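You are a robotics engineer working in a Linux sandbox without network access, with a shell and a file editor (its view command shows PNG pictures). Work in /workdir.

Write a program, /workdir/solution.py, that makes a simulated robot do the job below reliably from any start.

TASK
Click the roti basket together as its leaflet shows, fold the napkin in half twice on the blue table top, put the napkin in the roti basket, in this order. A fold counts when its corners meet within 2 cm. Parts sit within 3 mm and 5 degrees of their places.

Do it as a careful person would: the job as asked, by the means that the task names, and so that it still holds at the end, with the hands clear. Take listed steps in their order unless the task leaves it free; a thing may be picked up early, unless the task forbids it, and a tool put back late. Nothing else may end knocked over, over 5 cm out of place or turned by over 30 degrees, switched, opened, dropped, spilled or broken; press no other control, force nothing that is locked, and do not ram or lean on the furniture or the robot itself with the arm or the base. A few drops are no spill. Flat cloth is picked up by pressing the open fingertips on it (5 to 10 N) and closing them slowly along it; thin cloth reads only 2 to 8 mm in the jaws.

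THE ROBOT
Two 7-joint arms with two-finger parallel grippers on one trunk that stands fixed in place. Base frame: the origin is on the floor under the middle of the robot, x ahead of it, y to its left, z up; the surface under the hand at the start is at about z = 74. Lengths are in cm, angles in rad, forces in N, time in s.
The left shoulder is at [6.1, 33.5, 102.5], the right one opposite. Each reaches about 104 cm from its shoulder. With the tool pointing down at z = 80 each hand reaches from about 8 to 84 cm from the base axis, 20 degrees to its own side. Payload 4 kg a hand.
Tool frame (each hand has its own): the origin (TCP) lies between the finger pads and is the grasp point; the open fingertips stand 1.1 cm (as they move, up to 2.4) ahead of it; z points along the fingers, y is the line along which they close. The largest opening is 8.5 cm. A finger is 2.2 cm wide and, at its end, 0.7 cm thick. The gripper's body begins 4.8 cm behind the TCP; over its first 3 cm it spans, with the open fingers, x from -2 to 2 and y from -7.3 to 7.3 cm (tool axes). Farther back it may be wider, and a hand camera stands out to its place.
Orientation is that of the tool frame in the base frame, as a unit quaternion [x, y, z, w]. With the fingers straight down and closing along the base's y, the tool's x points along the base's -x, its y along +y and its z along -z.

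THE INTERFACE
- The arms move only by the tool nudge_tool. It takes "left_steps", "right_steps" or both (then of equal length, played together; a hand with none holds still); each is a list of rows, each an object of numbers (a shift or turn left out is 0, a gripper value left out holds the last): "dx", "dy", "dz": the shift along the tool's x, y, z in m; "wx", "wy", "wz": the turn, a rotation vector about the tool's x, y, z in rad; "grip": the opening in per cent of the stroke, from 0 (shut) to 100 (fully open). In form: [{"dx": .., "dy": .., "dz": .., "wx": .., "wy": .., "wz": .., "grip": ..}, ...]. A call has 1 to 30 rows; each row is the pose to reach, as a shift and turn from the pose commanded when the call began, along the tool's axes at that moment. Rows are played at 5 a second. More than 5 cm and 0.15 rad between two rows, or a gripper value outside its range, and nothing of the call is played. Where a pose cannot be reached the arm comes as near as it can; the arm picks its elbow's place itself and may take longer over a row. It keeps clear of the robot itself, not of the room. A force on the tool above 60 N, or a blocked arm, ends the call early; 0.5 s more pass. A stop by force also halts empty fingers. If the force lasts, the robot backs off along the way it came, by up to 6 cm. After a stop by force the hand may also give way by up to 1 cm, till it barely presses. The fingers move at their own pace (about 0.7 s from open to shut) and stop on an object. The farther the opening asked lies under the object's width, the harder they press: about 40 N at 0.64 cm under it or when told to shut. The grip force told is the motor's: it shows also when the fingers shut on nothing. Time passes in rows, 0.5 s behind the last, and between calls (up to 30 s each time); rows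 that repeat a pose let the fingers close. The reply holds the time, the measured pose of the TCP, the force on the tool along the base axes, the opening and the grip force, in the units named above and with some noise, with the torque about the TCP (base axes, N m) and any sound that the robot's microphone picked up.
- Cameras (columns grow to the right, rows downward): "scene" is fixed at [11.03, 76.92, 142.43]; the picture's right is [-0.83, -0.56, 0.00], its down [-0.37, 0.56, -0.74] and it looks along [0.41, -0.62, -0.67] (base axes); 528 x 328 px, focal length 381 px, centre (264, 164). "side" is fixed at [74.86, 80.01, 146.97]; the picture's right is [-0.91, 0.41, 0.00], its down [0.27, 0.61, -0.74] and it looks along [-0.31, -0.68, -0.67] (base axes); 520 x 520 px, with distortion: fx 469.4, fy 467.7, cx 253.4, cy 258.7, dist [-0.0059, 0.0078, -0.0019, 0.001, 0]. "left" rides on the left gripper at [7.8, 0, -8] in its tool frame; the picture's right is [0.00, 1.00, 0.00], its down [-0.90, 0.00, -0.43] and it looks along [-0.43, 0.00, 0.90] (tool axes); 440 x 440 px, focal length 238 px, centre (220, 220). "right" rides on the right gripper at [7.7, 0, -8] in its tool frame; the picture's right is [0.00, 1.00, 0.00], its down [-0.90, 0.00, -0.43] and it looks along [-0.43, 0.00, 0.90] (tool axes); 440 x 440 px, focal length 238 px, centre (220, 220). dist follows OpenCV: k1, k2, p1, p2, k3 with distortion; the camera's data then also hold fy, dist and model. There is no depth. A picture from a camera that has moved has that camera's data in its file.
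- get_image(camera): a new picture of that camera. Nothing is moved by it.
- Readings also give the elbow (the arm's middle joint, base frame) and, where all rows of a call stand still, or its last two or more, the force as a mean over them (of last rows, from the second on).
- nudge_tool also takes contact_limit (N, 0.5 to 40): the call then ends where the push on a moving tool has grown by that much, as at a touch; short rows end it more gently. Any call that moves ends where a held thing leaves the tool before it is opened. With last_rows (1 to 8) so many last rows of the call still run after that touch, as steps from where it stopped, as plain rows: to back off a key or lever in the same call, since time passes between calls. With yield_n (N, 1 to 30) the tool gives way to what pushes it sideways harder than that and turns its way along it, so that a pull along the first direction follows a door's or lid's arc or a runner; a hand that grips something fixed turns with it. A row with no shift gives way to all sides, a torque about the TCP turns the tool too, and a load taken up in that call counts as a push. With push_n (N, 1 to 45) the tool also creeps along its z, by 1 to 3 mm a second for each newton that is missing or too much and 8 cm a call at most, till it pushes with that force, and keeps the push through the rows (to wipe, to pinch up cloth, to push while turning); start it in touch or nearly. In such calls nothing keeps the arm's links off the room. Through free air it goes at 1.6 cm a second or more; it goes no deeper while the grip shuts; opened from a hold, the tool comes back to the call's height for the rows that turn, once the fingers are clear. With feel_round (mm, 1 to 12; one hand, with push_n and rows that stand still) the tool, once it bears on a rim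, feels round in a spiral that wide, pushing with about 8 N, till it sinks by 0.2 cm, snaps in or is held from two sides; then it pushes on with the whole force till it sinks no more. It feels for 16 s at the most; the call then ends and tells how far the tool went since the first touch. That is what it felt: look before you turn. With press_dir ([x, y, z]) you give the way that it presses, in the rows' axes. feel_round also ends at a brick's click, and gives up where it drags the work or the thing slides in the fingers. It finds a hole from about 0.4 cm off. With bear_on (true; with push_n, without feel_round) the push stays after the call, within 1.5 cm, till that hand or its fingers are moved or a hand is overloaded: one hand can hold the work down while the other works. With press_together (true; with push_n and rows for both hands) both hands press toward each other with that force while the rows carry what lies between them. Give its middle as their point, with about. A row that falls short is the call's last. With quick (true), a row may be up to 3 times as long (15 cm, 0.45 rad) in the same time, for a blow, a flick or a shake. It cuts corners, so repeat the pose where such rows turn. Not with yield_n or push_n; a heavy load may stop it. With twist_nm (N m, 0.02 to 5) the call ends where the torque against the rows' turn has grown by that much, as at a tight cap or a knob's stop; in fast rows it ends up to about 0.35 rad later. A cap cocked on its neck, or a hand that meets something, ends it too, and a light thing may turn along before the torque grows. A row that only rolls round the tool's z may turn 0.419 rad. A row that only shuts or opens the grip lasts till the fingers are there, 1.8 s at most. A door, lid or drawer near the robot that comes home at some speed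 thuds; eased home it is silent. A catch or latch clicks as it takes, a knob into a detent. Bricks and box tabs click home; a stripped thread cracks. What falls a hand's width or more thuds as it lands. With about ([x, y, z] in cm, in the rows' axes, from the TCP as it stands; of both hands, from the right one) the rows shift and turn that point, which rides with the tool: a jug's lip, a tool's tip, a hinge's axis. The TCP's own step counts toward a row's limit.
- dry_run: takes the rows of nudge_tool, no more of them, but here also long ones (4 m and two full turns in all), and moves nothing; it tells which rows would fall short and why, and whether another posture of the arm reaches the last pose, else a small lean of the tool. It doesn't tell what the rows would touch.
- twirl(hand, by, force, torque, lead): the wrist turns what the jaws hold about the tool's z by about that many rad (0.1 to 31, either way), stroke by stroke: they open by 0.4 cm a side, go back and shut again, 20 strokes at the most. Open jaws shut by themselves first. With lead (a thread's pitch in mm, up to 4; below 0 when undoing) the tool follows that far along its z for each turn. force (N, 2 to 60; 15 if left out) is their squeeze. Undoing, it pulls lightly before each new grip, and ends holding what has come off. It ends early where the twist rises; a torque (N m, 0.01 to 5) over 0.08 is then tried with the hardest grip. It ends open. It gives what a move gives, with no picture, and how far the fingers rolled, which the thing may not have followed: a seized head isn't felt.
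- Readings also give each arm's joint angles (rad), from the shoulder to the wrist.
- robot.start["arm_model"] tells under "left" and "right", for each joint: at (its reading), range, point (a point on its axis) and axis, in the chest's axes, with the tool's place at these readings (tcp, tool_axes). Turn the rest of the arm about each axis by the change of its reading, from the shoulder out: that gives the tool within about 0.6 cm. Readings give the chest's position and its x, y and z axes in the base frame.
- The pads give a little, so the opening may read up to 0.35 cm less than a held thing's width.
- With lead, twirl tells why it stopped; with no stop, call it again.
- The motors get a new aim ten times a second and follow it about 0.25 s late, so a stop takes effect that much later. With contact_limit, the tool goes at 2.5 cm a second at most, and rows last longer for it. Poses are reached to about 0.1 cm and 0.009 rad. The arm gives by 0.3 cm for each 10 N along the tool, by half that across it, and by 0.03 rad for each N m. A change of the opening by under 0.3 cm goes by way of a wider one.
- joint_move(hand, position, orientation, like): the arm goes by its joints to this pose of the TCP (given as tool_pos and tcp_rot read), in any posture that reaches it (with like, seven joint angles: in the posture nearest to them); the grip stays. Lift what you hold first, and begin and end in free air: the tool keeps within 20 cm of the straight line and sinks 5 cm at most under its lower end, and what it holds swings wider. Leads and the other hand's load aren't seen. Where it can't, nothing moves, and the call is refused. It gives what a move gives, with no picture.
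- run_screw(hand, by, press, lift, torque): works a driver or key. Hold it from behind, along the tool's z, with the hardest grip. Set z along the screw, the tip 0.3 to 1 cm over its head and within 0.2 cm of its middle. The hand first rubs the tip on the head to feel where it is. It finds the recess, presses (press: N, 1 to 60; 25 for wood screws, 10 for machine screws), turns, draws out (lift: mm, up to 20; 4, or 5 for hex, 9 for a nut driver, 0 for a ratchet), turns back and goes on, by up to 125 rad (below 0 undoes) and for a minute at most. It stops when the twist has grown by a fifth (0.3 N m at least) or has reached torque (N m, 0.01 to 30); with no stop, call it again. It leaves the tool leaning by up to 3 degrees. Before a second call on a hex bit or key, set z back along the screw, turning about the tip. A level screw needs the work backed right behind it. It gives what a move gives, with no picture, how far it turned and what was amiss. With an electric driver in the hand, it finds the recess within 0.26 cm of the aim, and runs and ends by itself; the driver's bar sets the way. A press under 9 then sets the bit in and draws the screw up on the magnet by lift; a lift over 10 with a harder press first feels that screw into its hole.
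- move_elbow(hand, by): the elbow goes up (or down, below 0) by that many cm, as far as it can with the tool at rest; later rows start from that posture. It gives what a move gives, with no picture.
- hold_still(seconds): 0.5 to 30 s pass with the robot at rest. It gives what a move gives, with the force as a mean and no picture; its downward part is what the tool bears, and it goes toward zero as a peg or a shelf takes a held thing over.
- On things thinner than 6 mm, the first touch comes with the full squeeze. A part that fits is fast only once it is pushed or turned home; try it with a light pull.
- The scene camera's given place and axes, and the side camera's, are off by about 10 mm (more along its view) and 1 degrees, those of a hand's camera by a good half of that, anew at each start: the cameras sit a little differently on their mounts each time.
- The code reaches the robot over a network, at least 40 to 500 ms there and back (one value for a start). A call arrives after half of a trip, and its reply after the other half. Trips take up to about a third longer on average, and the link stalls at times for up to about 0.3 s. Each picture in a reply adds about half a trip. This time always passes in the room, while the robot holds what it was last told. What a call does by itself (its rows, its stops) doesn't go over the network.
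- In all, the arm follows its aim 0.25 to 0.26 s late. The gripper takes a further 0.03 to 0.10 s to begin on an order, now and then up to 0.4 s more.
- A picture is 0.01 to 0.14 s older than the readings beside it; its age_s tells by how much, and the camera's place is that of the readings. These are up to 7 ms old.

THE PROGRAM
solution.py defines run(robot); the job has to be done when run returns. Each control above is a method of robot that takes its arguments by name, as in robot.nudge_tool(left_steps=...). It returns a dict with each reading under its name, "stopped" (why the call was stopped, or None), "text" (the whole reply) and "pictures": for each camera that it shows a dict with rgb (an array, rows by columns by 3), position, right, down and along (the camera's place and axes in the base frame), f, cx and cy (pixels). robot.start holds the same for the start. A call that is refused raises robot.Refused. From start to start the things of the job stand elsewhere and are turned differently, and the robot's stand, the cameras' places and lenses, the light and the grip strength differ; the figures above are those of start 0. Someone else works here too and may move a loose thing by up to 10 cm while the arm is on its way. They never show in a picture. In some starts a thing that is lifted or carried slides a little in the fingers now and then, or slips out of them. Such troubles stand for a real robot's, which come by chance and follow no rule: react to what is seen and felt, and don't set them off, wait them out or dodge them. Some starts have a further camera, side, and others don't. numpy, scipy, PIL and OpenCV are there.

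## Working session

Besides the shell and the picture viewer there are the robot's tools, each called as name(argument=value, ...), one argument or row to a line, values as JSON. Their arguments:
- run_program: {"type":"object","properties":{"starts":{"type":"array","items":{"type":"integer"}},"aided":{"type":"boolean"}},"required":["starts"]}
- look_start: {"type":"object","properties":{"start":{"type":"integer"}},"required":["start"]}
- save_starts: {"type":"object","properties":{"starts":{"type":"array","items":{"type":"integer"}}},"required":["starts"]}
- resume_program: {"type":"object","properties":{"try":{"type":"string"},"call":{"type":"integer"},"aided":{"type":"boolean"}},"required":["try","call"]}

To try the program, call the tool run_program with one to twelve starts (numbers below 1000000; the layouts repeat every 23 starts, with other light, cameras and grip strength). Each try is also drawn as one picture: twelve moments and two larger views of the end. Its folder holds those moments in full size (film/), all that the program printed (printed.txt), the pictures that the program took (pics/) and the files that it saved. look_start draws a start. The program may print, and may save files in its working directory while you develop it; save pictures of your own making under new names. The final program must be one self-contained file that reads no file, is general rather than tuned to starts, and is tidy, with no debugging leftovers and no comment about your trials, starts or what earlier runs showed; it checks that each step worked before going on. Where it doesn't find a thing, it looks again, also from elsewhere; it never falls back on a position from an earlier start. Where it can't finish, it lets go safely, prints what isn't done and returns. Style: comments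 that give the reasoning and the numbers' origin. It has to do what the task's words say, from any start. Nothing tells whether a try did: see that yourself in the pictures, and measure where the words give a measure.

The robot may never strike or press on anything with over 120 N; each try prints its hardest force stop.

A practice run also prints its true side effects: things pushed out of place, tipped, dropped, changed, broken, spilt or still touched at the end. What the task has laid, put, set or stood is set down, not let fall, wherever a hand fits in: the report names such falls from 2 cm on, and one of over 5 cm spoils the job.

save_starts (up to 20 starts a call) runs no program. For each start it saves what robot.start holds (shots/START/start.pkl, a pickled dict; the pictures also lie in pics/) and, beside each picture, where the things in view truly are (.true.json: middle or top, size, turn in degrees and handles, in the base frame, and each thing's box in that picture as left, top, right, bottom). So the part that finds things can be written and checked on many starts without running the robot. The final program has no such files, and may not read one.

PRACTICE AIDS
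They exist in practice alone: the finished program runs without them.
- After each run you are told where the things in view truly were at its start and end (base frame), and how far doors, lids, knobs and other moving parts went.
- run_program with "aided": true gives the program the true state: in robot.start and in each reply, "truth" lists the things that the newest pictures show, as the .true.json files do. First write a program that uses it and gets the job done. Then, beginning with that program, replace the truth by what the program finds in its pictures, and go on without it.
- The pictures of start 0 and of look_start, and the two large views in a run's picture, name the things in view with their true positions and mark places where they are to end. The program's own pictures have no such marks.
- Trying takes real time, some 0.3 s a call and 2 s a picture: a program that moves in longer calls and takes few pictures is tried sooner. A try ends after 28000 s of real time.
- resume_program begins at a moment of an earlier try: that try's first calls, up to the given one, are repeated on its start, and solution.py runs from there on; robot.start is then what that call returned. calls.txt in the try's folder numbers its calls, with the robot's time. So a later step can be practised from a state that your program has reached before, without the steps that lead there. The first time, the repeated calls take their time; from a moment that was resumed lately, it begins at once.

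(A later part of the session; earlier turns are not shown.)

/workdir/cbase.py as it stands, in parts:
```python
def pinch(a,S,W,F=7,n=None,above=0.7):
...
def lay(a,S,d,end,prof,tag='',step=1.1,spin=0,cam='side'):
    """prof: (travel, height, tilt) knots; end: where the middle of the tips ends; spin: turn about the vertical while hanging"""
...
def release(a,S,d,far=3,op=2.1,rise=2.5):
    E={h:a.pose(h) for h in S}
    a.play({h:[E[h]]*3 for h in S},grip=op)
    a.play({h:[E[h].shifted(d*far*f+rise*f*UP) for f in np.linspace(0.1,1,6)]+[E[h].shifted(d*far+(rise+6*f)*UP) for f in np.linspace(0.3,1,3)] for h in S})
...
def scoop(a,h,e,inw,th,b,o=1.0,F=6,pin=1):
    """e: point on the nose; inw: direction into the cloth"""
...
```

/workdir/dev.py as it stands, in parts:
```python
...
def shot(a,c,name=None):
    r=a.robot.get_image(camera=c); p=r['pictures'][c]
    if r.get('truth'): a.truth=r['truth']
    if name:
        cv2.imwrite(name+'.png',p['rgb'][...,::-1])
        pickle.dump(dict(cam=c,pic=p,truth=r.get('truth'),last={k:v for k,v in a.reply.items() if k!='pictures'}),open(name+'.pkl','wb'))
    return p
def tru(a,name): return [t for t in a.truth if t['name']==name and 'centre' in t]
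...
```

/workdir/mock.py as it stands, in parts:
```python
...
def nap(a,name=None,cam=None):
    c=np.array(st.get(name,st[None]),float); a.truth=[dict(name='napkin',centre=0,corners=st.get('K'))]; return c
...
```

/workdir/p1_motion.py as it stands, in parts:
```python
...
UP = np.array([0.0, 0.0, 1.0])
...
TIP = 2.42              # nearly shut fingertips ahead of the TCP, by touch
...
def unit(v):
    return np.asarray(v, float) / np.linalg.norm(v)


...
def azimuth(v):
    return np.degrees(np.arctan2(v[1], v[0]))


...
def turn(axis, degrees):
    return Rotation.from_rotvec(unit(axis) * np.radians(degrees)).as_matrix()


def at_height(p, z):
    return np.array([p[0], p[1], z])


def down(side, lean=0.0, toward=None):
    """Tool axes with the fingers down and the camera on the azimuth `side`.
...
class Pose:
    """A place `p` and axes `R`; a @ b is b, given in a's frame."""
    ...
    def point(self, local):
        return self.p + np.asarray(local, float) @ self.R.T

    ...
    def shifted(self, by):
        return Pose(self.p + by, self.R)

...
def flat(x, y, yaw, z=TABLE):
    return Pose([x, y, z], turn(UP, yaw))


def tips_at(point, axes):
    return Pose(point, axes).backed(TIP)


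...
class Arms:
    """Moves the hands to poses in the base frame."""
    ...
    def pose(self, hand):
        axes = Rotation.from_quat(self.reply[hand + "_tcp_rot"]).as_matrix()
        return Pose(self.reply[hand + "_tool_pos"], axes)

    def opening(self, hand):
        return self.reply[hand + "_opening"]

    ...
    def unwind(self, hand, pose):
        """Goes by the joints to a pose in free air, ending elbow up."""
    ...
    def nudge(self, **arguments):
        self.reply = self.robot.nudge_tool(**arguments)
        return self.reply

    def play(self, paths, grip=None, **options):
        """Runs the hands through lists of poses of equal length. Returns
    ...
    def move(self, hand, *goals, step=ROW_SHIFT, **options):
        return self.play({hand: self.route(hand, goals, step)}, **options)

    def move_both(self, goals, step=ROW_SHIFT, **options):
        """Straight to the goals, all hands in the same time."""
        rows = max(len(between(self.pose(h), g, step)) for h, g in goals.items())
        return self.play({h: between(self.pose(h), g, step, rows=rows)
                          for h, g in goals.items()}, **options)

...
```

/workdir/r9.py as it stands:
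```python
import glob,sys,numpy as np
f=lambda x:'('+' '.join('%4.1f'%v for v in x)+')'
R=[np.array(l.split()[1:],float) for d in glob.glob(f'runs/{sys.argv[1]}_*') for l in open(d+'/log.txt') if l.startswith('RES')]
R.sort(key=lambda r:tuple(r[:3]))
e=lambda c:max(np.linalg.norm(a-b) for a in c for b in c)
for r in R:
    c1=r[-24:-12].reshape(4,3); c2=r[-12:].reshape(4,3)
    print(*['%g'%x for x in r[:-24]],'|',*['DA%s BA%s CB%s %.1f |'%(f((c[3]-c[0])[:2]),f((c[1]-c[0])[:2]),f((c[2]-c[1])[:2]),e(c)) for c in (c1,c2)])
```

run_program(
  starts=[5,28,51,74,97,120,143,166,189,212,235,258],
  aided=true,
)

```text
start 5: the program ran to its end; ended at 109 s after 46 calls; force stops 0; side effects: none; picture: runs/028_start5/film.png
truly, at the start (base frame, cm): roti basket middle [50.5, -26.1, 76.2], turned -97.0 degrees; steam grid middle [44.1, 32.6, 74.8], turned -93.0 degrees; steam grid middle [46.0, 51.4, 74.8], turned 115.0 degrees; basket handle middle [63.0, 43.8, 77.2], turned -90.0 degrees; rim trim middle [33.7, -25.5, 74.6], turned -94.0 degrees; basket handle middle [63.0, 36.8, 77.2], turned -90.0 degrees; rim trim middle [73.1, -18.4, 74.6], turned 63.0 degrees; napkin middle [52.6, 7.2, 74.0], its own corners [[36.2, 22.2, 74.1], [37.6, -8.0, 74.1], [68.0, -7.3, 74.2], [66.6, 23.0, 74.1]], 100% lying open; blue table top top [65.0, 3.3, 74.0], turned -90.0 degrees; roti basket top [50.5, -26.1, 75.2], turned -97.0 degrees; roti basket leaflet middle [83.1, 13.9, 87.3], turned -92.0 degrees
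truly, at the end (base frame, cm): roti basket middle [48.5, -33.7, 76.2], turned -94.0 degrees; steam grid middle [44.1, 32.6, 74.8], turned -93.0 degrees; steam grid middle [46.0, 51.4, 74.8], turned 115.0 degrees; basket handle middle [63.0, 43.8, 77.2], turned -90.0 degrees; rim trim middle [33.7, -25.5, 74.6], turned -94.0 degrees; basket handle middle [63.0, 36.8, 77.2], turned -90.0 degrees; rim trim middle [73.1, -18.4, 74.6], turned 63.0 degrees; napkin middle [48.0, 14.8, 74.4], its own corners [[56.3, 9.4, 74.4], [55.8, 7.8, 74.1], [56.3, 7.5, 74.2], [55.0, 9.0, 74.3]], 28% lying open; blue table top top [65.0, 3.3, 74.0], turned -90.0 degrees; roti basket top [48.5, -33.7, 75.2], turned -94.0 degrees; roti basket leaflet middle [83.1, 13.9, 87.3], turned -92.0 degrees

start 28: the program ran to its end; ended at 111 s after 44 calls; force stops 0; side effects: none; picture: runs/028_start28/film.png
truly, at the start (base frame, cm): roti basket middle [50.5, -26.1, 76.2], turned -97.0 degrees; steam grid middle [44.1, 32.6, 74.8], turned -93.0 degrees; steam grid middle [46.0, 51.4, 74.8], turned 115.0 degrees; basket handle middle [63.0, 43.8, 77.2], turned -90.0 degrees; rim trim middle [33.7, -25.5, 74.6], turned -94.0 degrees; basket handle middle [63.0, 36.8, 77.2], turned -90.0 degrees; rim trim middle [73.1, -18.4, 74.6], turned 63.0 degrees; napkin middle [52.6, 7.2, 74.0], its own corners [[36.2, 22.2, 74.1], [37.6, -8.0, 74.1], [68.0, -7.3, 74.2], [66.6, 23.0, 74.1]], 100% lying open; blue table top top [65.0, 3.3, 74.0], turned -90.0 degrees; roti basket top [50.5, -26.1, 75.2], turned -97.0 degrees
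truly, at the end (base frame, cm): roti basket middle [50.5, -26.1, 76.2], turned -97.0 degrees; steam grid middle [44.1, 32.6, 74.8], turned -93.0 degrees; steam grid middle [46.0, 51.4, 74.8], turned 115.0 degrees; basket handle middle [63.0, 43.8, 77.2], turned -90.0 degrees; rim trim middle [33.7, -25.5, 74.6], turned -94.0 degrees; basket handle middle [63.0, 36.8, 77.2], turned -90.0 degrees; rim trim middle [73.1, -18.4, 74.6], turned 63.0 degrees; napkin middle [47.5, 15.2, 74.4], its own corners [[54.8, 8.2, 74.3], [56.8, 10.7, 74.1], [57.1, 10.1, 74.2], [53.3, 7.8, 74.1]], 28% lying open; blue table top top [65.0, 3.3, 74.0], turned -90.0 degrees; roti basket top [50.5, -26.1, 75.2], turned -97.0 degrees; roti basket leaflet middle [83.1, 13.9, 87.3], turned -92.0 degrees

start 51: the program ran to its end; ended at 103 s after 45 calls; force stops 0; side effects: none; picture: runs/028_start51/film.png
truly, at the start (base frame, cm): roti basket middle [50.4, -26.1, 76.2], turned -97.0 degrees; steam grid middle [44.1, 32.6, 74.8], turned -93.0 degrees; steam grid middle [46.0, 51.3, 74.8], turned 115.0 degrees; basket handle middle [63.0, 43.7, 77.2], turned -90.0 degrees; rim trim middle [33.7, -25.5, 74.6], turned -94.0 degrees; basket handle middle [63.0, 36.8, 77.2], turned -90.0 degrees; rim trim middle [73.1, -18.4, 74.6], turned 63.0 degrees; napkin middle [52.6, 7.2, 74.0], its own corners [[36.3, 22.2, 74.1], [37.6, -8.1, 74.1], [68.0, -7.3, 74.2], [66.6, 22.9, 74.1]], 100% lying open; blue table top top [65.0, 3.3, 74.0], turned -90.0 degrees; roti basket top [50.4, -26.1, 75.2], turned -97.0 degrees; roti basket leaflet middle [83.1, 13.9, 87.3], turned -92.0 degrees
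truly, at the end (base frame, cm): roti basket middle [50.4, -26.1, 76.2], turned -97.0 degrees; steam grid middle [44.1, 32.6, 74.8], turned -93.0 degrees; steam grid middle [46.0, 51.3, 74.8], turned 115.0 degrees; basket handle middle [63.0, 43.7, 77.2], turned -90.0 degrees; rim trim middle [33.7, -25.5, 74.6], turned -94.0 degrees; basket handle middle [63.0, 36.8, 77.2], turned -90.0 degrees; rim trim middle [73.1, -18.4, 74.6], turned 63.0 degrees; napkin middle [47.5, 14.1, 74.4], its own corners [[55.9, 8.6, 74.2], [55.6, 7.3, 74.1], [55.8, 6.9, 74.2], [53.5, 7.6, 74.3]], 27% lying open; blue table top top [65.0, 3.3, 74.0], turned -90.0 degrees; roti basket top [50.4, -26.1, 75.2], turned -97.0 degrees; roti basket leaflet middle [83.1, 13.9, 87.3], turned -92.0 degrees

start 74: the program ran to its end; ended at 115 s after 46 calls; force stops 0; side effects: none; picture: runs/028_start74/film.png
truly, at the start (base frame, cm): roti basket middle [50.5, -26.1, 76.2], turned -97.0 degrees; steam grid middle [44.1, 32.6, 74.8], turned -93.0 degrees; steam grid middle [46.0, 51.4, 74.8], turned 115.0 degrees; basket handle middle [63.0, 43.8, 77.2], turned -90.0 degrees; rim trim middle [33.7, -25.5, 74.6], turned -94.0 degrees; basket handle middle [63.0, 36.8, 77.2], turned -90.0 degrees; rim trim middle [73.1, -18.4, 74.6], turned 63.0 degrees; napkin middle [52.6, 7.2, 74.0], its own corners [[36.2, 22.2, 74.1], [37.6, -8.0, 74.1], [68.0, -7.3, 74.2], [66.6, 23.0, 74.1]], 100% lying open; blue table top top [65.0, 3.3, 74.0], turned -90.0 degrees; roti basket top [50.5, -26.1, 75.2], turned -97.0 degrees; roti basket leaflet middle [83.1, 13.9, 87.3], turned -92.0 degrees
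truly, at the end (base frame, cm): roti basket middle [50.5, -26.1, 76.2], turned -97.0 degrees; steam grid middle [44.1, 32.6, 74.8], turned -93.0 degrees; steam grid middle [46.0, 51.4, 74.8], turned 115.0 degrees; basket handle middle [63.0, 43.8, 77.2], turned -90.0 degrees; rim trim middle [33.7, -25.5, 74.6], turned -94.0 degrees; basket handle middle [63.0, 36.8, 77.2], turned -90.0 degrees; rim trim middle [73.1, -18.4, 74.6], turned 63.0 degrees; napkin middle [48.1, 15.6, 74.4], its own corners [[56.4, 10.0, 74.4], [55.9, 8.6, 74.1], [56.1, 8.2, 74.2], [54.8, 9.4, 74.3]], 28% lying open; blue table top top [65.0, 3.3, 74.0], turned -90.0 degrees; roti basket top [50.5, -26.1, 75.2], turned -97.0 degrees; roti basket leaflet middle [83.1, 13.9, 87.3], turned -92.0 degrees

start 97: the program ran to its end; ended at 118 s after 44 calls; force stops 0; side effects: none; picture: runs/028_start97/film.png
truly, at the start (base frame, cm): roti basket middle [50.5, -26.1, 76.2], turned -97.0 degrees; steam grid middle [44.1, 32.6, 74.8], turned -93.0 degrees; steam grid middle [46.0, 51.4, 74.8], turned 115.0 degrees; basket handle middle [63.0, 43.8, 77.2], turned -90.0 degrees; rim trim middle [33.7, -25.5, 74.6], turned -94.0 degrees; basket handle middle [63.0, 36.8, 77.2], turned -90.0 degrees; rim trim middle [73.1, -18.4, 74.6], turned 63.0 degrees; napkin middle [52.6, 7.2, 74.0], its own corners [[36.2, 22.2, 74.1], [37.6, -8.0, 74.1], [68.0, -7.3, 74.2], [66.6, 23.0, 74.1]], 100% lying open; blue table top top [65.0, 3.3, 74.0], turned -90.0 degrees; roti basket top [50.5, -26.1, 75.2], turned -97.0 degrees; roti basket leaflet middle [83.1, 13.9, 87.3], turned -92.0 degrees
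truly, at the end (base frame, cm): roti basket middle [50.5, -26.1, 76.2], turned -97.0 degrees; steam grid middle [44.1, 32.6, 74.8], turned -93.0 degrees; steam grid middle [46.0, 51.4, 74.8], turned 115.0 degrees; basket handle middle [63.0, 43.8, 77.2], turned -90.0 degrees; rim trim middle [33.7, -25.5, 74.6], turned -94.0 degrees; basket handle middle [63.0, 36.8, 77.2], turned -90.0 degrees; rim trim middle [73.1, -18.4, 74.6], turned 63.0 degrees; napkin middle [47.3, 15.3, 74.5], its own corners [[53.8, 7.7, 74.3], [56.1, 9.7, 74.1], [56.3, 9.2, 74.2], [52.6, 7.7, 74.1]], 28% lying open; blue table top top [65.0, 3.3, 74.0], turned -90.0 degrees; roti basket top [50.5, -26.1, 75.2], turned -97.0 degrees; roti basket leaflet middle [83.1, 13.9, 87.3], turned -92.0 degrees

start 120: the program ran to its end; ended at 116 s after 45 calls; force stops 0; side effects: none; picture: runs/028_start120/film.png
truly, at the start (base frame, cm): roti basket middle [50.5, -26.1, 76.2], turned -97.0 degrees; steam grid middle [44.1, 32.6, 74.8], turned -93.0 degrees; steam grid middle [46.0, 51.4, 74.8], turned 115.0 degrees; basket handle middle [63.0, 43.8, 77.2], turned -90.0 degrees; rim trim middle [33.7, -25.5, 74.6], turned -94.0 degrees; basket handle middle [63.0, 36.8, 77.2], turned -90.0 degrees; rim trim middle [73.1, -18.4, 74.6], turned 63.0 degrees; napkin middle [52.6, 7.2, 74.0], its own corners [[36.2, 22.2, 74.1], [37.6, -8.0, 74.1], [68.0, -7.3, 74.2], [66.6, 23.0, 74.1]], 100% lying open; blue table top top [65.0, 3.3, 74.0], turned -90.0 degrees; roti basket top [50.5, -26.1, 75.2], turned -97.0 degrees; roti basket leaflet middle [83.1, 13.9, 87.3], turned -92.0 degrees
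truly, at the end (base frame, cm): roti basket middle [50.5, -26.1, 76.2], turned -97.0 degrees; steam grid middle [44.1, 32.6, 74.8], turned -93.0 degrees; steam grid middle [46.0, 51.4, 74.8], turned 115.0 degrees; basket handle middle [63.0, 43.8, 77.2], turned -90.0 degrees; rim trim middle [33.7, -25.5, 74.6], turned -94.0 degrees; basket handle middle [63.0, 36.8, 77.2], turned -90.0 degrees; rim trim middle [73.1, -18.4, 74.6], turned 63.0 degrees; napkin middle [48.0, 16.3, 74.4], its own corners [[55.7, 10.3, 74.4], [56.2, 10.0, 74.1], [56.6, 9.5, 74.2], [54.2, 9.5, 74.3]], 28% lying open; blue table top top [65.0, 3.3, 74.0], turned -90.0 degrees; roti basket top [50.5, -26.1, 75.2], turned -97.0 degrees; roti basket leaflet middle [83.1, 13.9, 87.3], turned -92.0 degrees

start 143: the program ran to its end; ended at 116 s after 46 calls; force stops 0; side effects: none; picture: runs/028_start143/film.png
truly, at the start (base frame, cm): roti basket middle [50.5, -26.1, 76.2], turned -97.0 degrees; steam grid middle [44.1, 32.6, 74.8], turned -93.0 degrees; steam grid middle [46.0, 51.4, 74.8], turned 115.0 degrees; basket handle middle [63.0, 43.8, 77.2], turned -90.0 degrees; rim trim middle [33.7, -25.5, 74.6], turned -94.0 degrees; basket handle middle [63.0, 36.8, 77.2], turned -90.0 degrees; rim trim middle [73.1, -18.4, 74.6], turned 63.0 degrees; napkin middle [52.6, 7.2, 74.0], its own corners [[36.2, 22.2, 74.1], [37.6, -8.0, 74.1], [68.0, -7.3, 74.2], [66.6, 23.0, 74.1]], 100% lying open; blue table top top [65.0, 3.3, 74.0], turned -90.0 degrees; roti basket top [50.5, -26.1, 75.2], turned -97.0 degrees; roti basket leaflet middle [83.1, 13.9, 87.3], turned -92.0 degrees
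truly, at the end (base frame, cm): roti basket middle [50.5, -26.1, 76.2], turned -97.0 degrees; steam grid middle [44.1, 32.6, 74.8], turned -93.0 degrees; steam grid middle [46.0, 51.4, 74.8], turned 115.0 degrees; basket handle middle [63.0, 43.8, 77.2], turned -90.0 degrees; rim trim middle [33.7, -25.5, 74.6], turned -94.0 degrees; basket handle middle [63.0, 36.8, 77.2], turned -90.0 degrees; rim trim middle [73.1, -18.4, 74.6], turned 63.0 degrees; napkin middle [48.0, 14.8, 74.4], its own corners [[55.8, 9.2, 74.4], [55.9, 7.9, 74.1], [56.3, 7.5, 74.2], [54.5, 8.6, 74.3]], 28% lying open; blue table top top [65.0, 3.3, 74.0], turned -90.0 degrees; roti basket top [50.5, -26.1, 75.2], turned -97.0 degrees; roti basket leaflet middle [83.1, 13.9, 87.3], turned -92.0 degrees

start 166: the program ran to its end; ended at 118 s after 44 calls; force stops 0; side effects: none; picture: runs/028_start166/film.png
truly, at the start (base frame, cm): roti basket middle [50.4, -26.1, 76.2], turned -97.0 degrees; steam grid middle [44.1, 32.6, 74.8], turned -93.0 degrees; steam grid middle [46.0, 51.3, 74.8], turned 115.0 degrees; basket handle middle [63.0, 43.7, 77.2], turned -90.0 degrees; rim trim middle [33.7, -25.5, 74.6], turned -94.0 degrees; basket handle middle [63.0, 36.8, 77.2], turned -90.0 degrees; rim trim middle [73.1, -18.4, 74.6], turned 63.0 degrees; napkin middle [52.6, 7.2, 74.0], its own corners [[36.3, 22.2, 74.1], [37.6, -8.1, 74.1], [68.0, -7.3, 74.2], [66.6, 22.9, 74.1]], 100% lying open; blue table top top [65.0, 3.3, 74.0], turned -90.0 degrees; roti basket top [50.4, -26.1, 75.2], turned -97.0 degrees; roti basket leaflet middle [83.1, 13.9, 87.3], turned -92.0 degrees
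truly, at the end (base frame, cm): roti basket middle [50.4, -26.1, 76.2], turned -97.0 degrees; steam grid middle [44.1, 32.6, 74.8], turned -93.0 degrees; steam grid middle [46.0, 51.3, 74.8], turned 115.0 degrees; basket handle middle [63.0, 43.7, 77.2], turned -90.0 degrees; rim trim middle [33.7, -25.5, 74.6], turned -94.0 degrees; basket handle middle [63.0, 36.8, 77.2], turned -90.0 degrees; rim trim middle [73.1, -18.4, 74.6], turned 63.0 degrees; napkin middle [47.7, 16.0, 74.4], its own corners [[56.0, 10.3, 74.4], [56.0, 9.7, 74.1], [56.3, 9.3, 74.2], [54.4, 9.7, 74.3]], 28% lying open; blue table top top [65.0, 3.3, 74.0], turned -90.0 degrees; roti basket top [50.4, -26.1, 75.2], turned -97.0 degrees; roti basket leaflet middle [83.1, 13.9, 87.3], turned -92.0 degrees

start 189: the program ran to its end; ended at 129 s after 45 calls; force stops 0; side effects: none; picture: runs/028_start189/film.png
truly, at the start (base frame, cm): roti basket middle [50.4, -26.1, 76.2], turned -97.0 degrees; steam grid middle [44.1, 32.6, 74.8], turned -93.0 degrees; steam grid middle [46.0, 51.3, 74.8], turned 115.0 degrees; basket handle middle [63.0, 43.7, 77.2], turned -90.0 degrees; rim trim middle [33.7, -25.5, 74.6], turned -94.0 degrees; basket handle middle [63.0, 36.8, 77.2], turned -90.0 degrees; rim trim middle [73.1, -18.4, 74.6], turned 63.0 degrees; napkin middle [52.6, 7.2, 74.0], its own corners [[36.3, 22.2, 74.1], [37.6, -8.1, 74.1], [68.0, -7.3, 74.2], [66.6, 22.9, 74.1]], 100% lying open; blue table top top [65.0, 3.3, 74.0], turned -90.0 degrees; roti basket top [50.4, -26.1, 75.2], turned -97.0 degrees
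truly, at the end (base frame, cm): roti basket middle [50.4, -26.1, 76.2], turned -97.0 degrees; steam grid middle [44.1, 32.6, 74.8], turned -93.0 degrees; steam grid middle [46.0, 51.3, 74.8], turned 115.0 degrees; basket handle middle [63.0, 43.7, 77.2], turned -90.0 degrees; rim trim middle [33.7, -25.5, 74.6], turned -94.0 degrees; basket handle middle [63.0, 36.8, 77.2], turned -90.0 degrees; rim trim middle [73.1, -18.4, 74.6], turned 63.0 degrees; napkin middle [47.7, 14.7, 74.4], its own corners [[56.2, 9.4, 74.2], [56.1, 8.2, 74.1], [56.2, 7.7, 74.2], [54.3, 8.7, 74.3]], 28% lying open; blue table top top [65.0, 3.3, 74.0], turned -90.0 degrees; roti basket top [50.4, -26.1, 75.2], turned -97.0 degrees; roti basket leaflet middle [83.1, 13.9, 87.3], turned -92.0 degrees

start 212: the program ran to its end; ended at 118 s after 46 calls; force stops 0; side effects: none; picture: runs/028_start212/film.png
truly, at the start (base frame, cm): roti basket middle [50.5, -26.1, 76.2], turned -97.0 degrees; steam grid middle [44.1, 32.6, 74.8], turned -93.0 degrees; steam grid middle [46.0, 51.4, 74.8], turned 115.0 degrees; basket handle middle [63.0, 43.8, 77.2], turned -90.0 degrees; rim trim middle [33.7, -25.5, 74.6], turned -94.0 degrees; basket handle middle [63.0, 36.8, 77.2], turned -90.0 degrees; rim trim middle [73.1, -18.4, 74.6], turned 63.0 degrees; napkin middle [52.6, 7.2, 74.0], its own corners [[36.2, 22.2, 74.1], [37.6, -8.0, 74.1], [68.0, -7.3, 74.2], [66.6, 23.0, 74.1]], 100% lying open; blue table top top [65.0, 3.3, 74.0], turned -90.0 degrees; roti basket top [50.5, -26.1, 75.2], turned -97.0 degrees; roti basket leaflet middle [83.1, 13.9, 87.3], turned -92.0 degrees
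truly, at the end (base frame, cm): roti basket middle [50.5, -26.1, 76.2], turned -97.0 degrees; steam grid middle [44.1, 32.6, 74.8], turned -93.0 degrees; steam grid middle [46.0, 51.4, 74.8], turned 115.0 degrees; basket handle middle [63.0, 43.8, 77.2], turned -90.0 degrees; rim trim middle [33.7, -25.5, 74.6], turned -94.0 degrees; basket handle middle [63.0, 36.8, 77.2], turned -90.0 degrees; rim trim middle [73.1, -18.4, 74.6], turned 63.0 degrees; napkin middle [48.1, 16.3, 74.4], its own corners [[56.6, 10.9, 74.3], [55.7, 9.0, 74.1], [55.9, 8.6, 74.2], [55.3, 10.8, 74.3]], 28% lying open; blue table top top [65.0, 3.3, 74.0], turned -90.0 degrees; roti basket top [50.5, -26.1, 75.2], turned -97.0 degrees; roti basket leaflet middle [83.1, 13.9, 87.3], turned -92.0 degrees

start 235: the program ran to its end; ended at 102 s after 44 calls; force stops 0; side effects: none; picture: runs/028_start235/film.png
truly, at the start (base frame, cm): roti basket middle [50.5, -26.1, 76.2], turned -97.0 degrees; steam grid middle [44.1, 32.6, 74.8], turned -93.0 degrees; steam grid middle [46.0, 51.4, 74.8], turned 115.0 degrees; basket handle middle [63.0, 43.8, 77.2], turned -90.0 degrees; rim trim middle [33.7, -25.5, 74.6], turned -94.0 degrees; basket handle middle [63.0, 36.8, 77.2], turned -90.0 degrees; rim trim middle [73.1, -18.4, 74.6], turned 63.0 degrees; napkin middle [52.6, 7.2, 74.0], its own corners [[36.2, 22.2, 74.1], [37.6, -8.0, 74.1], [68.0, -7.3, 74.2], [66.6, 23.0, 74.1]], 100% lying open; blue table top top [65.0, 3.3, 74.0], turned -90.0 degrees; roti basket top [50.5, -26.1, 75.2], turned -97.0 degrees
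truly, at the end (base frame, cm): roti basket middle [50.5, -26.1, 76.2], turned -97.0 degrees; steam grid middle [44.1, 32.6, 74.8], turned -93.0 degrees; steam grid middle [46.0, 51.4, 74.8], turned 115.0 degrees; basket handle middle [63.0, 43.8, 77.2], turned -90.0 degrees; rim trim middle [33.7, -25.5, 74.6], turned -94.0 degrees; basket handle middle [63.0, 36.8, 77.2], turned -90.0 degrees; rim trim middle [73.1, -18.4, 74.6], turned 63.0 degrees; napkin middle [47.4, 13.6, 74.3], its own corners [[55.5, 7.8, 74.3], [57.2, 8.9, 74.1], [57.3, 8.6, 74.2], [53.4, 6.8, 74.2]], 29% lying open; blue table top top [65.0, 3.3, 74.0], turned -90.0 degrees; roti basket top [50.5, -26.1, 75.2], turned -97.0 degrees; roti basket leaflet middle [83.1, 13.9, 87.3], turned -92.0 degrees

start 258: the program ran to its end; ended at 110 s after 45 calls; force stops 0; side effects: none; picture: runs/028_start258/film.png
truly, at the start (base frame, cm): roti basket middle [50.5, -26.1, 76.2], turned -97.0 degrees; steam grid middle [44.1, 32.6, 74.8], turned -93.0 degrees; steam grid middle [46.0, 51.4, 74.8], turned 115.0 degrees; basket handle middle [63.0, 43.8, 77.2], turned -90.0 degrees; rim trim middle [33.7, -25.5, 74.6], turned -94.0 degrees; basket handle middle [63.0, 36.8, 77.2], turned -90.0 degrees; rim trim middle [73.1, -18.4, 74.6], turned 63.0 degrees; napkin middle [52.6, 7.2, 74.0], its own corners [[36.2, 22.2, 74.1], [37.6, -8.0, 74.1], [68.0, -7.3, 74.2], [66.6, 23.0, 74.1]], 100% lying open; blue table top top [65.0, 3.3, 74.0], turned -90.0 degrees; roti basket top [50.5, -26.1, 75.2], turned -97.0 degrees; roti basket leaflet middle [83.1, 13.9, 87.3], turned -92.0 degrees
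truly, at the end (base frame, cm): roti basket middle [50.5, -26.1, 76.2], turned -97.0 degrees; steam grid middle [44.1, 32.6, 74.8], turned -93.0 degrees; steam grid middle [46.0, 51.4, 74.8], turned 115.0 degrees; basket handle middle [63.0, 43.8, 77.2], turned -90.0 degrees; rim trim middle [33.7, -25.5, 74.6], turned -94.0 degrees; basket handle middle [63.0, 36.8, 77.2], turned -90.0 degrees; rim trim middle [73.1, -18.4, 74.6], turned 63.0 degrees; napkin middle [47.3, 16.3, 74.3], its own corners [[55.7, 11.0, 74.4], [55.6, 9.5, 74.1], [55.8, 9.1, 74.2], [54.2, 10.7, 74.3]], 28% lying open; blue table top top [65.0, 3.3, 74.0], turned -90.0 degrees; roti basket top [50.5, -26.1, 75.2], turned -97.0 degrees; roti basket leaflet middle [83.1, 13.9, 87.3], turned -92.0 degrees
```

```bash
cd /workdir; python r9.py 028 | awk -F'|' '{ if ($1 ~ /^0/) print $1"|"$2"|"$3; else print $1"|"$3 }'; grep -l Traceback runs/028_*/log.txt
```

```text
0 0 1.2 6 | DA( 0.0 -0.5) BA( 1.5 -30.3) CB( 0.5 -0.4) 30.8 | DA(-1.8  0.1) BA(-0.3  1.0) CB( 0.4 -0.5) 1.9 
0 0 1.5 0 | DA(-0.3 -0.4) BA( 1.2 -30.3) CB( 0.7 -0.3) 30.7 | DA(-1.9  0.3) BA(-0.5  1.2) CB( 0.6 -0.4) 2.1 
0 0 2.2 3 | DA(-0.1 -0.5) BA( 1.4 -30.3) CB( 0.3 -0.4) 30.7 | DA(-1.9  0.2) BA(-0.6  1.0) CB( 0.2 -0.5) 1.9 
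0 0 3 9 | DA(-0.4 -0.4) BA( 1.3 -30.2) CB( 0.3 -0.4) 30.6 | DA(-1.1  1.2) BA(-0.5  0.6) CB( 0.2 -0.5) 1.6 
0 1 1.2 7 | DA(-0.1 -0.4) BA( 1.4 -30.3) CB( 0.3 -0.4) 30.7 | DA(-2.1  0.0) BA(-0.3  1.2) CB( 0.3 -0.5) 2.2 
0 1 1.5 1 | DA(-0.2 -0.5) BA( 1.5 -30.2) CB( 0.2 -0.5) 30.7 | DA(-1.9  0.3) BA( 0.0  1.2) CB( 0.2 -0.6) 2.1 
0 1 2.2 4 | DA(-0.1 -0.4) BA( 1.4 -30.2) CB( 0.4 -0.5) 30.8 | DA(-1.5  0.6) BA(-0.2  1.1) CB( 0.3 -0.5) 1.6 
0 1 3 10 | DA(-0.5 -0.5) BA( 1.6 -30.3) CB( 0.2 -0.4) 30.8 | DA(-2.4  0.1) BA(-0.4  1.1) CB( 0.1 -0.4) 2.4 
0 2 1.2 8 | DA( 0.0 -0.5) BA( 1.5 -30.2) CB( 0.2 -0.6) 30.8 | DA(-1.3  0.8) BA(-0.1  1.8) CB( 0.1 -0.7) 1.8 
0 2 1.5 2 | DA(-0.1 -0.4) BA( 1.3 -30.2) CB( 0.4 -0.5) 30.7 | DA(-1.8  0.3) BA(-0.5  1.0) CB( 0.4 -0.5) 1.8 
0 2 2.2 5 | DA( 0.2 -0.7) BA( 1.6 -30.3) CB( 0.5 -0.6) 31.0 | DA(-1.9  0.1) BA(-0.5  1.2) CB( 0.5 -0.6) 2.0 
0 2 3 11 | DA(-0.4 -0.5) BA( 1.1 -30.3) CB( 0.4 -0.4) 30.7 | DA(-1.0  1.2) BA(-0.5  0.6) CB( 0.2 -0.6) 1.6 
1 0 1.2 6 | DA(-1.7  0.2) BA(-0.2  1.1) CB( 0.4 -0.5) 1.9 
1 0 1.5 0 | DA(-1.7  0.5) BA(-0.3  1.4) CB( 0.6 -0.4) 2.1 
1 0 2.2 3 | DA(-1.5  0.5) BA(-0.1  1.4) CB( 0.3 -0.5) 1.7 
1 0 3 9 | DA(-0.7  1.5) BA(-0.2  0.9) CB( 0.3 -0.5) 1.7 
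2 0 1.2 6 | DA(-1.7  0.2) BA(-0.2  1.1) CB( 0.4 -0.4) 2.0 
2 0 1.5 0 | DA(-1.7  0.5) BA(-0.3  1.4) CB( 0.6 -0.4) 2.1 
2 0 2.2 3 | DA(-1.5  0.4) BA(-0.1  1.3) CB( 0.3 -0.5) 1.7 
2 0 3 9 | DA(-0.9  1.2) BA(-0.3  0.6) CB( 0.3 -0.5) 1.5 
2 1 1.2 7 | DA(-0.9  0.8) BA( 0.9  2.0) CB( 0.3 -0.5) 2.2 
2 1 1.5 1 | DA(-0.2  1.6) BA( 4.3  4.4) CB( 0.1 -0.6) 6.2 
2 1 2.2 4 | DA(-0.3  1.4) BA( 4.1  4.2) CB( 0.2 -0.6) 5.9 
2 1 3 10 | DA(-0.9  1.2) BA( 3.6  3.6) CB( 0.0 -0.5) 5.1 
2 2 1.2 8 | DA(-1.4  0.7) BA( 1.0  2.5) CB( 0.1 -0.7) 3.0 
2 2 1.5 2 | DA(-1.7  0.4) BA( 0.8  1.9) CB( 0.4 -0.5) 3.1 
2 2 2.2 5 | DA(-1.9  0.2) BA( 0.7  2.0) CB( 0.5 -0.6) 3.3 
2 2 3 11 | DA(-1.2  0.9) BA( 0.6  1.1) CB( 0.2 -0.5) 2.0 
3 0 1.2 6 | DA(-1.1  0.5) BA( 0.4  1.4) CB( 0.4 -0.4) 2.0 
3 0 1.5 0 | DA(-1.0  0.9) BA( 0.4  1.8) CB( 0.6 -0.4) 2.1 
3 0 2.2 3 | DA(-0.9  0.8) BA( 0.5  1.7) CB( 0.3 -0.5) 1.8 
3 0 3 9 | DA(-0.8  1.2) BA(-0.3  0.6) CB( 0.3 -0.5) 1.4 
3 1 1.2 7 | DA(-0.9  0.8) BA( 0.9  2.0) CB( 0.3 -0.5) 2.2 
3 1 1.5 1 | DA(-0.3  1.6) BA( 4.2  4.4) CB( 0.1 -0.6) 6.1 
3 1 2.2 4 | DA(-0.3  1.4) BA( 4.1  4.2) CB( 0.2 -0.6) 5.9 
3 1 3 10 | DA(-0.9  1.2) BA( 3.6  3.6) CB( 0.0 -0.5) 5.1 
3 2 1.2 8 | DA(-1.4  0.7) BA( 1.0  2.5) CB( 0.1 -0.7) 3.0 
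3 2 1.5 2 | DA(-1.6  0.4) BA( 0.9  1.9) CB( 0.4 -0.5) 3.1 
3 2 2.2 5 | DA(-1.8  0.2) BA( 0.8  2.0) CB( 0.5 -0.6) 3.3 
3 2 3 11 | DA(-1.2  0.9) BA( 0.6  1.2) CB( 0.2 -0.5) 2.0 
4 0 1.2 6 | DA(-0.8  0.4) BA( 0.7  1.3) CB( 0.5 -0.4) 2.1 
4 0 1.5 0 | DA(-1.1  0.7) BA( 0.3  1.5) CB( 0.5 -0.3) 2.0 
4 0 2.2 3 | DA(-1.0  0.6) BA( 0.4  1.6) CB( 0.3 -0.5) 1.8 
4 0 3 9 | DA(-0.8  0.9) BA(-0.2  0.2) CB( 0.2 -0.4) 1.4 
4 1 1.2 7 | DA(-0.9  0.8) BA( 0.8  2.1) CB( 0.4 -0.5) 2.3 
4 1 1.5 1 | DA(-0.4  1.4) BA( 3.9  4.6) CB( 0.2 -0.6) 6.0 
4 1 2.2 4 | DA(-0.4  1.3) BA( 3.8  4.4) CB( 0.2 -0.6) 5.8 
4 1 3 10 | DA(-1.1  0.7) BA( 3.3  3.3) CB( 0.1 -0.4) 5.1 
4 2 1.2 8 | DA(-1.4  0.4) BA( 0.9  2.3) CB( 0.1 -0.7) 3.0 
4 2 1.5 2 | DA(-1.6  0.3) BA( 0.8  2.0) CB( 0.3 -0.5) 3.0 
4 2 2.2 5 | DA(-1.4 -0.1) BA( 1.3  1.8) CB( 0.4 -0.7) 3.3 
4 2 3 11 | DA(-1.2  0.5) BA( 0.6  0.9) CB( 0.2 -0.4) 2.0 
5 0 1.2 0.31 | DA(-1.9 -0.7) BA(-0.1 -1.2) CB( 0.1 -0.5) 2.1 
5 0 1.2 0.29 | DA(-1.3 -0.6) BA( 0.1 -1.3) CB( 0.4 -0.4) 2.1 
5 0 1.5 0.27 | DA(-1.3 -0.4) BA(-0.5 -1.6) CB( 0.5 -0.3) 2.0 
5 0 1.5 0.32 | DA(-2.4 -1.0) BA(-0.3 -1.3) CB( 0.2 -0.4) 2.6 
5 0 2.2 0.64 | DA(-1.2  0.0) BA( 2.3  2.0) CB( 0.2 -0.5) 4.0 
5 0 3 0.94 | DA(-2.1 -1.0) BA( 1.7  1.1) CB( 0.1 -0.3) 4.3 
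5 1 1.2 0.33 | DA(-1.6 -0.6) BA( 0.0 -0.6) CB( 0.3 -0.4) 1.9 
5 1 1.5 0.32 | DA(-1.5 -0.4) BA( 2.0  2.5) CB( 0.3 -0.6) 4.5 
5 1 2.2 0.29 | DA(-1.6 -0.6) BA(-0.5 -1.4) CB( 0.2 -0.4) 1.8 
5 1 2.2 0.29 | DA(-1.5 -0.8) BA( 0.5 -0.3) CB( 0.4 -0.5) 2.4 
5 1 3 0.29 | DA(-1.3 -0.1) BA(-0.9 -1.9) CB( 0.2 -0.4) 2.4 
5 1 3 0.21 | DA(-1.5 -0.3) BA(-0.1 -1.5) CB( 0.2 -0.4) 2.3 
```

```bash
cd /workdir && python - <<'E'
import numpy as np,re
f=lambda x:'('+' '.join('%4.1f'%v for v in x)+')'
for run,tags,ss in (('028',('pr1','pin3','laid3','f3'),(5,74,143,212,51,258)),('025',('f2b','pin3','rim3','laid3','f3'),(97,235,5,51))):
  for s in ss:
    L={l.split()[0]:l for l in open(f'runs/{run}_start{s}/log.txt')}
    o=[]
    for t in tags:
        c=np.array(eval(L[t][len(t):].split(']]')[0]+']]')); 
        if run=='028': c=c[[1,0,3,2]]*[1,-1,1]
        if not o: b=c[0]
        o.append(t+' bot'+f((c[0]-b)[:2])+' y:'+f((c[[3,2,1]]-c[0])[:,1]))
    print(run,s,*o, re.findall(r'op \S+',L['pinched'])[0])
E
python - <<'E'
import cv2,numpy as np
cv2.imwrite('/workdir/v/a.png',np.hstack([cv2.imread(f'/workdir/runs/028_start{s}/f3r.png') for s in (5,74,212)]))
E
```

```text
028 5 pr1 bot( 0.0  0.0) y:( 0.3  0.8  1.5) pin3 bot( 0.0  3.1) y:( 0.4 -0.4 -0.8) laid3 bot(-0.7 -16.6) y:( 0.2 -1.3 -1.7) f3 bot(-0.7 -16.6) y:( 0.3 -1.2 -1.6) op 0.27
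028 74 pr1 bot( 0.0  0.0) y:( 0.5  1.0  1.6) pin3 bot( 0.5  2.1) y:( 0.5  0.0 -0.3) laid3 bot(-0.6 -17.4) y:( 0.4 -0.9 -1.5) f3 bot(-0.6 -17.4) y:( 0.4 -0.8 -1.4) op 0.29
028 143 pr1 bot( 0.0  0.0) y:( 0.4  0.9  1.3) pin3 bot( 0.0  2.8) y:( 0.5  0.0 -0.5) laid3 bot(-0.6 -16.8) y:( 0.4 -0.8 -1.4) f3 bot(-0.6 -16.8) y:( 0.4 -0.7 -1.3) op 0.29
028 212 pr1 bot( 0.0  0.0) y:( 0.4 -0.7  0.2) pin3 bot(-0.4  1.7) y:( 0.5 -1.0 -1.1) laid3 bot(-1.0 -17.9) y:( 0.3 -1.8 -1.9) f3 bot(-1.0 -17.9) y:( 0.4 -1.8 -1.9) op 0.29
028 51 pr1 bot( 0.0  0.0) y:( 0.5  1.7  2.0) pin3 bot(-0.1  4.1) y:( 0.4  0.1 -0.7) laid3 bot(-0.7 -15.8) y:( 0.4 -0.4 -1.4) f3 bot(-0.7 -15.8) y:( 0.4 -0.3 -1.3) op 0.32
028 258 pr1 bot( 0.0  0.0) y:( 0.4  0.4  0.9) pin3 bot(-0.2  1.8) y:( 0.5 -0.4 -0.7) laid3 bot(-1.1 -18.1) y:( 0.4 -1.2 -1.6) f3 bot(-1.1 -18.1) y:( 0.4 -1.2 -1.5) op 0.21
025 97 f2b bot( 0.0  0.0) y:(-0.3  1.7  0.6) pin3 bot( 0.3  2.9) y:(-0.2  1.5  0.1) rim3 bot(10.0 -26.3) y:( 0.1  1.1 -0.8) laid3 bot( 8.5 -41.9) y:( 0.3  1.3 -0.1) f3 bot( 8.5 -41.8) y:( 0.2  1.3 -0.2) op 0.87
025 235 f2b bot( 0.0  0.0) y:(-0.2  2.0  0.8) pin3 bot(-0.5  2.9) y:(-0.2  1.9  0.4) rim3 bot( 5.2 -25.8) y:(-0.5  0.6 -1.0) laid3 bot( 4.4 -38.9) y:(-0.2  0.4 -1.1) f3 bot( 4.3 -38.9) y:(-0.2  0.4 -1.0) op 1.04
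025 5 f2b bot( 0.0  0.0) y:(-0.3  2.3  0.7) pin3 bot( 0.9 -0.5) y:(-0.1  2.8  1.1) rim3 bot( 7.3 -24.5) y:(-0.3  1.9  0.1) laid3 bot( 5.8 -38.7) y:(-0.4  1.3 -0.3) f3 bot( 5.8 -38.7) y:(-0.4  1.3 -0.3) op 1.15
025 51 f2b bot( 0.0  0.0) y:(-0.4  1.6  0.2) pin3 bot( 0.0  2.0) y:(-0.4  1.6 -0.1) rim3 bot( 7.8 -23.9) y:(-0.2  0.9 -1.3) laid3 bot( 6.6 -38.8) y:( 0.0  1.1 -0.7) f3 bot( 6.6 -38.8) y:( 0.0  1.2 -0.7) op 1.16
```

View /workdir/v/a.png

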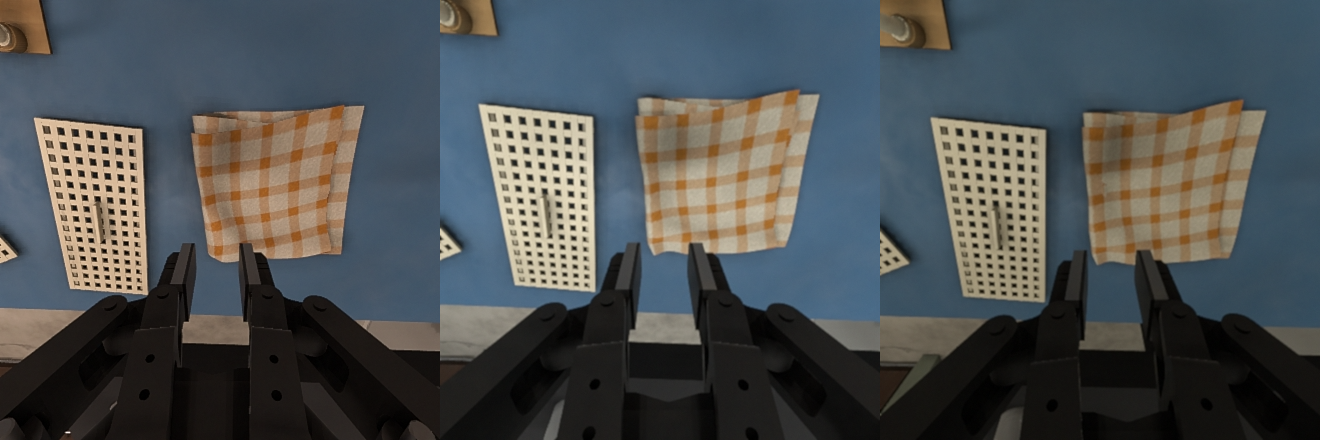

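```bash
cd /workdir && cat > c13.py <<'E'
def main(robot,k):
    a=Arms(robot); h,g='left','right'; sg=-1
    O=np.array([43,11,74.]); W=4.2; ins=2.2; V=k%3
    a.unwind('left',Pose([48,24,92],down(60))); a.unwind('right',Pose([48,-12,92],down(-60)))
    A,B,C,D=nap(a)
    ml,mr=(A+D)/2,(B+C)/2; u=unit(at_height(ml-mr,0)); yaw=azimuth(u); d=np.cross(UP,u)
    S={'left':tips_at(ml-ins*u,down(yaw)),'right':tips_at(mr+ins*u,down(yaw+180))}
    a.move_both({h:S[h].shifted(5*UP) for h in S},grip=W)
    pinch(a,S,W,n=12)
    lay(a,S,d,O,[(0,17,0),(21,0.6,0)]); release(a,[g],d)
    a.move(g,Pose([42,-36,94],down(-80))); c1=nap(a,'f1')
    R0=S[h].R; r=np.linalg.norm(ml-mr)/2-ins
    def at(t,z): return tips_at(O+turn(UP,sg*t)@(-u*sg)*(np.sqrt(r*r-max(0,z-1.6)**2)-0.4*t/180)+z*UP,turn(UP,sg*t)@R0)
    def go(*K,n=6): a.play({h:[at(*(np.array(k0)+f*(np.array(k1)-k0))) for k0,k1 in zip(K,K[1:]) for f in np.linspace(0,1,2+int(max(abs(k1[0]-k0[0])/n,abs(k1[1]-k0[1])/(n/4))))[1:]]})
    E=((176,173,176)[V],1.6); CONE=[(0,0.7),(15,4),(45,6),(135,6),(162,4),E]
    go(*CONE); c2=nap(a,'a0'); print('RES',0,V,k,*c1.ravel(),*c2.ravel())
    M=at(*E).point([0,0,TIP]); R=at(*E).R
    T=lambda s,z,t=0,w=0:tips_at(at_height(M,74+z)+d*s+w*u,turn(np.cross(UP,-d),-t)@R)
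    if V==0:
        a.move(h,T(0.2,1.8,50),step=1); a.move(h,T(0.2,1.8,50),T(0.2,1.8,50),grip=1.2); a.move(h,T(3.2,2.2,50),T(5,5,45),T(3,10,0),step=0.8)
    elif V==1:
        a.move(h,T(0,1.6),T(0,1.6),grip=1.0); a.move(h,T(0.5,1.3),T(2.2,1.0),T(2.2,5),step=0.5)
    else:
        a.move(h,T(0,1.6),T(0,1.6),grip=1.5); a.move(h,T(0.5,3),T(1,6),step=0.8)
    c3=nap(a,'f2'); print('RES',1,V,k,*c2.ravel(),*c3.ravel())
    a.move(h,T(-1,5),grip=0); a.move(h,T(-0.5,2.5),T(1.3,1.0),step=0.6); a.nudge(left_steps=[{}]*8,push_n=3)
    if V==2 or k>=6:
        P=a.pose(h); a.play({h:[P.shifted(d*f) for f in np.linspace(0.2,1.2,6)]},push_n=2)
    a.move(h,a.pose(h).shifted(6*UP),step=1.5); c4=nap(a,'pr'); print('RES',2,V,k,*c3.ravel(),*c4.ravel())
    a.move(h,Pose([44,36,95],down(20))); shot(a,'left','over'); h='right'
    K=np.array(tru(a,'napkin')[0]['corners']); e=np.sort((c4-O)@u)[0]; far=np.mean((c4-O)@d)
    th=(5,12)[k%2]; b=(3.5,5)[k//2%2]
    a.move(h,Pose(O-d*6-u*14+12*UP,down(0)))
    P=scoop(a,h,O+d*(far+6.5)+e*u,u,th,b); op=a.opening(h); c5=nap(a,'pin3'); print('RES',3,th,b,op,*c4.ravel(),*c5.ravel())
    Bk=flat(50.5,-26.1,-97); H=7.5; T=lambda s,z,th:tips_at(Bk.point([s,0,z]),down(-7,th,83))
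    a.move(h,P.shifted(3*UP-2*u),T(-18,H-1,th),T(-12,H,th),step=1.2); nap(a,'rim3')
    a.move(h,T(-4,H-0.5,th/2),T(2,5,0),T(5,2.5,0),step=1.2); nap(a,'laid3')
    a.move(h,T(5,2.5,0),T(5,2.5,0),grip=3.5); a.move(h,T(5.5,5,0),T(5.5,12,0),step=1); c6=nap(a,'f3'); shot(a,h,'f3r')
    print('RES',4,th,b,op,*c4.ravel(),*c6.ravel())
E
cat p1_motion.py dev.py cbase.py c13.py > solution.py
N="{None:[[36.2,22.2,74],[37.6,-8,74],[68,-7.3,74],[66.6,23,74]],'pr':[[56,-4,74]]*4,'K':[[41,5,74],[56,5,74],[56,-9,74],[41,-9,74]]}"; python mock.py 5 0 "$N" | grep -v RES
```

```text
(8, 'right') 0.78 [64.57 -0.86 93.42] [ 70.7   89.54 116.39]
```

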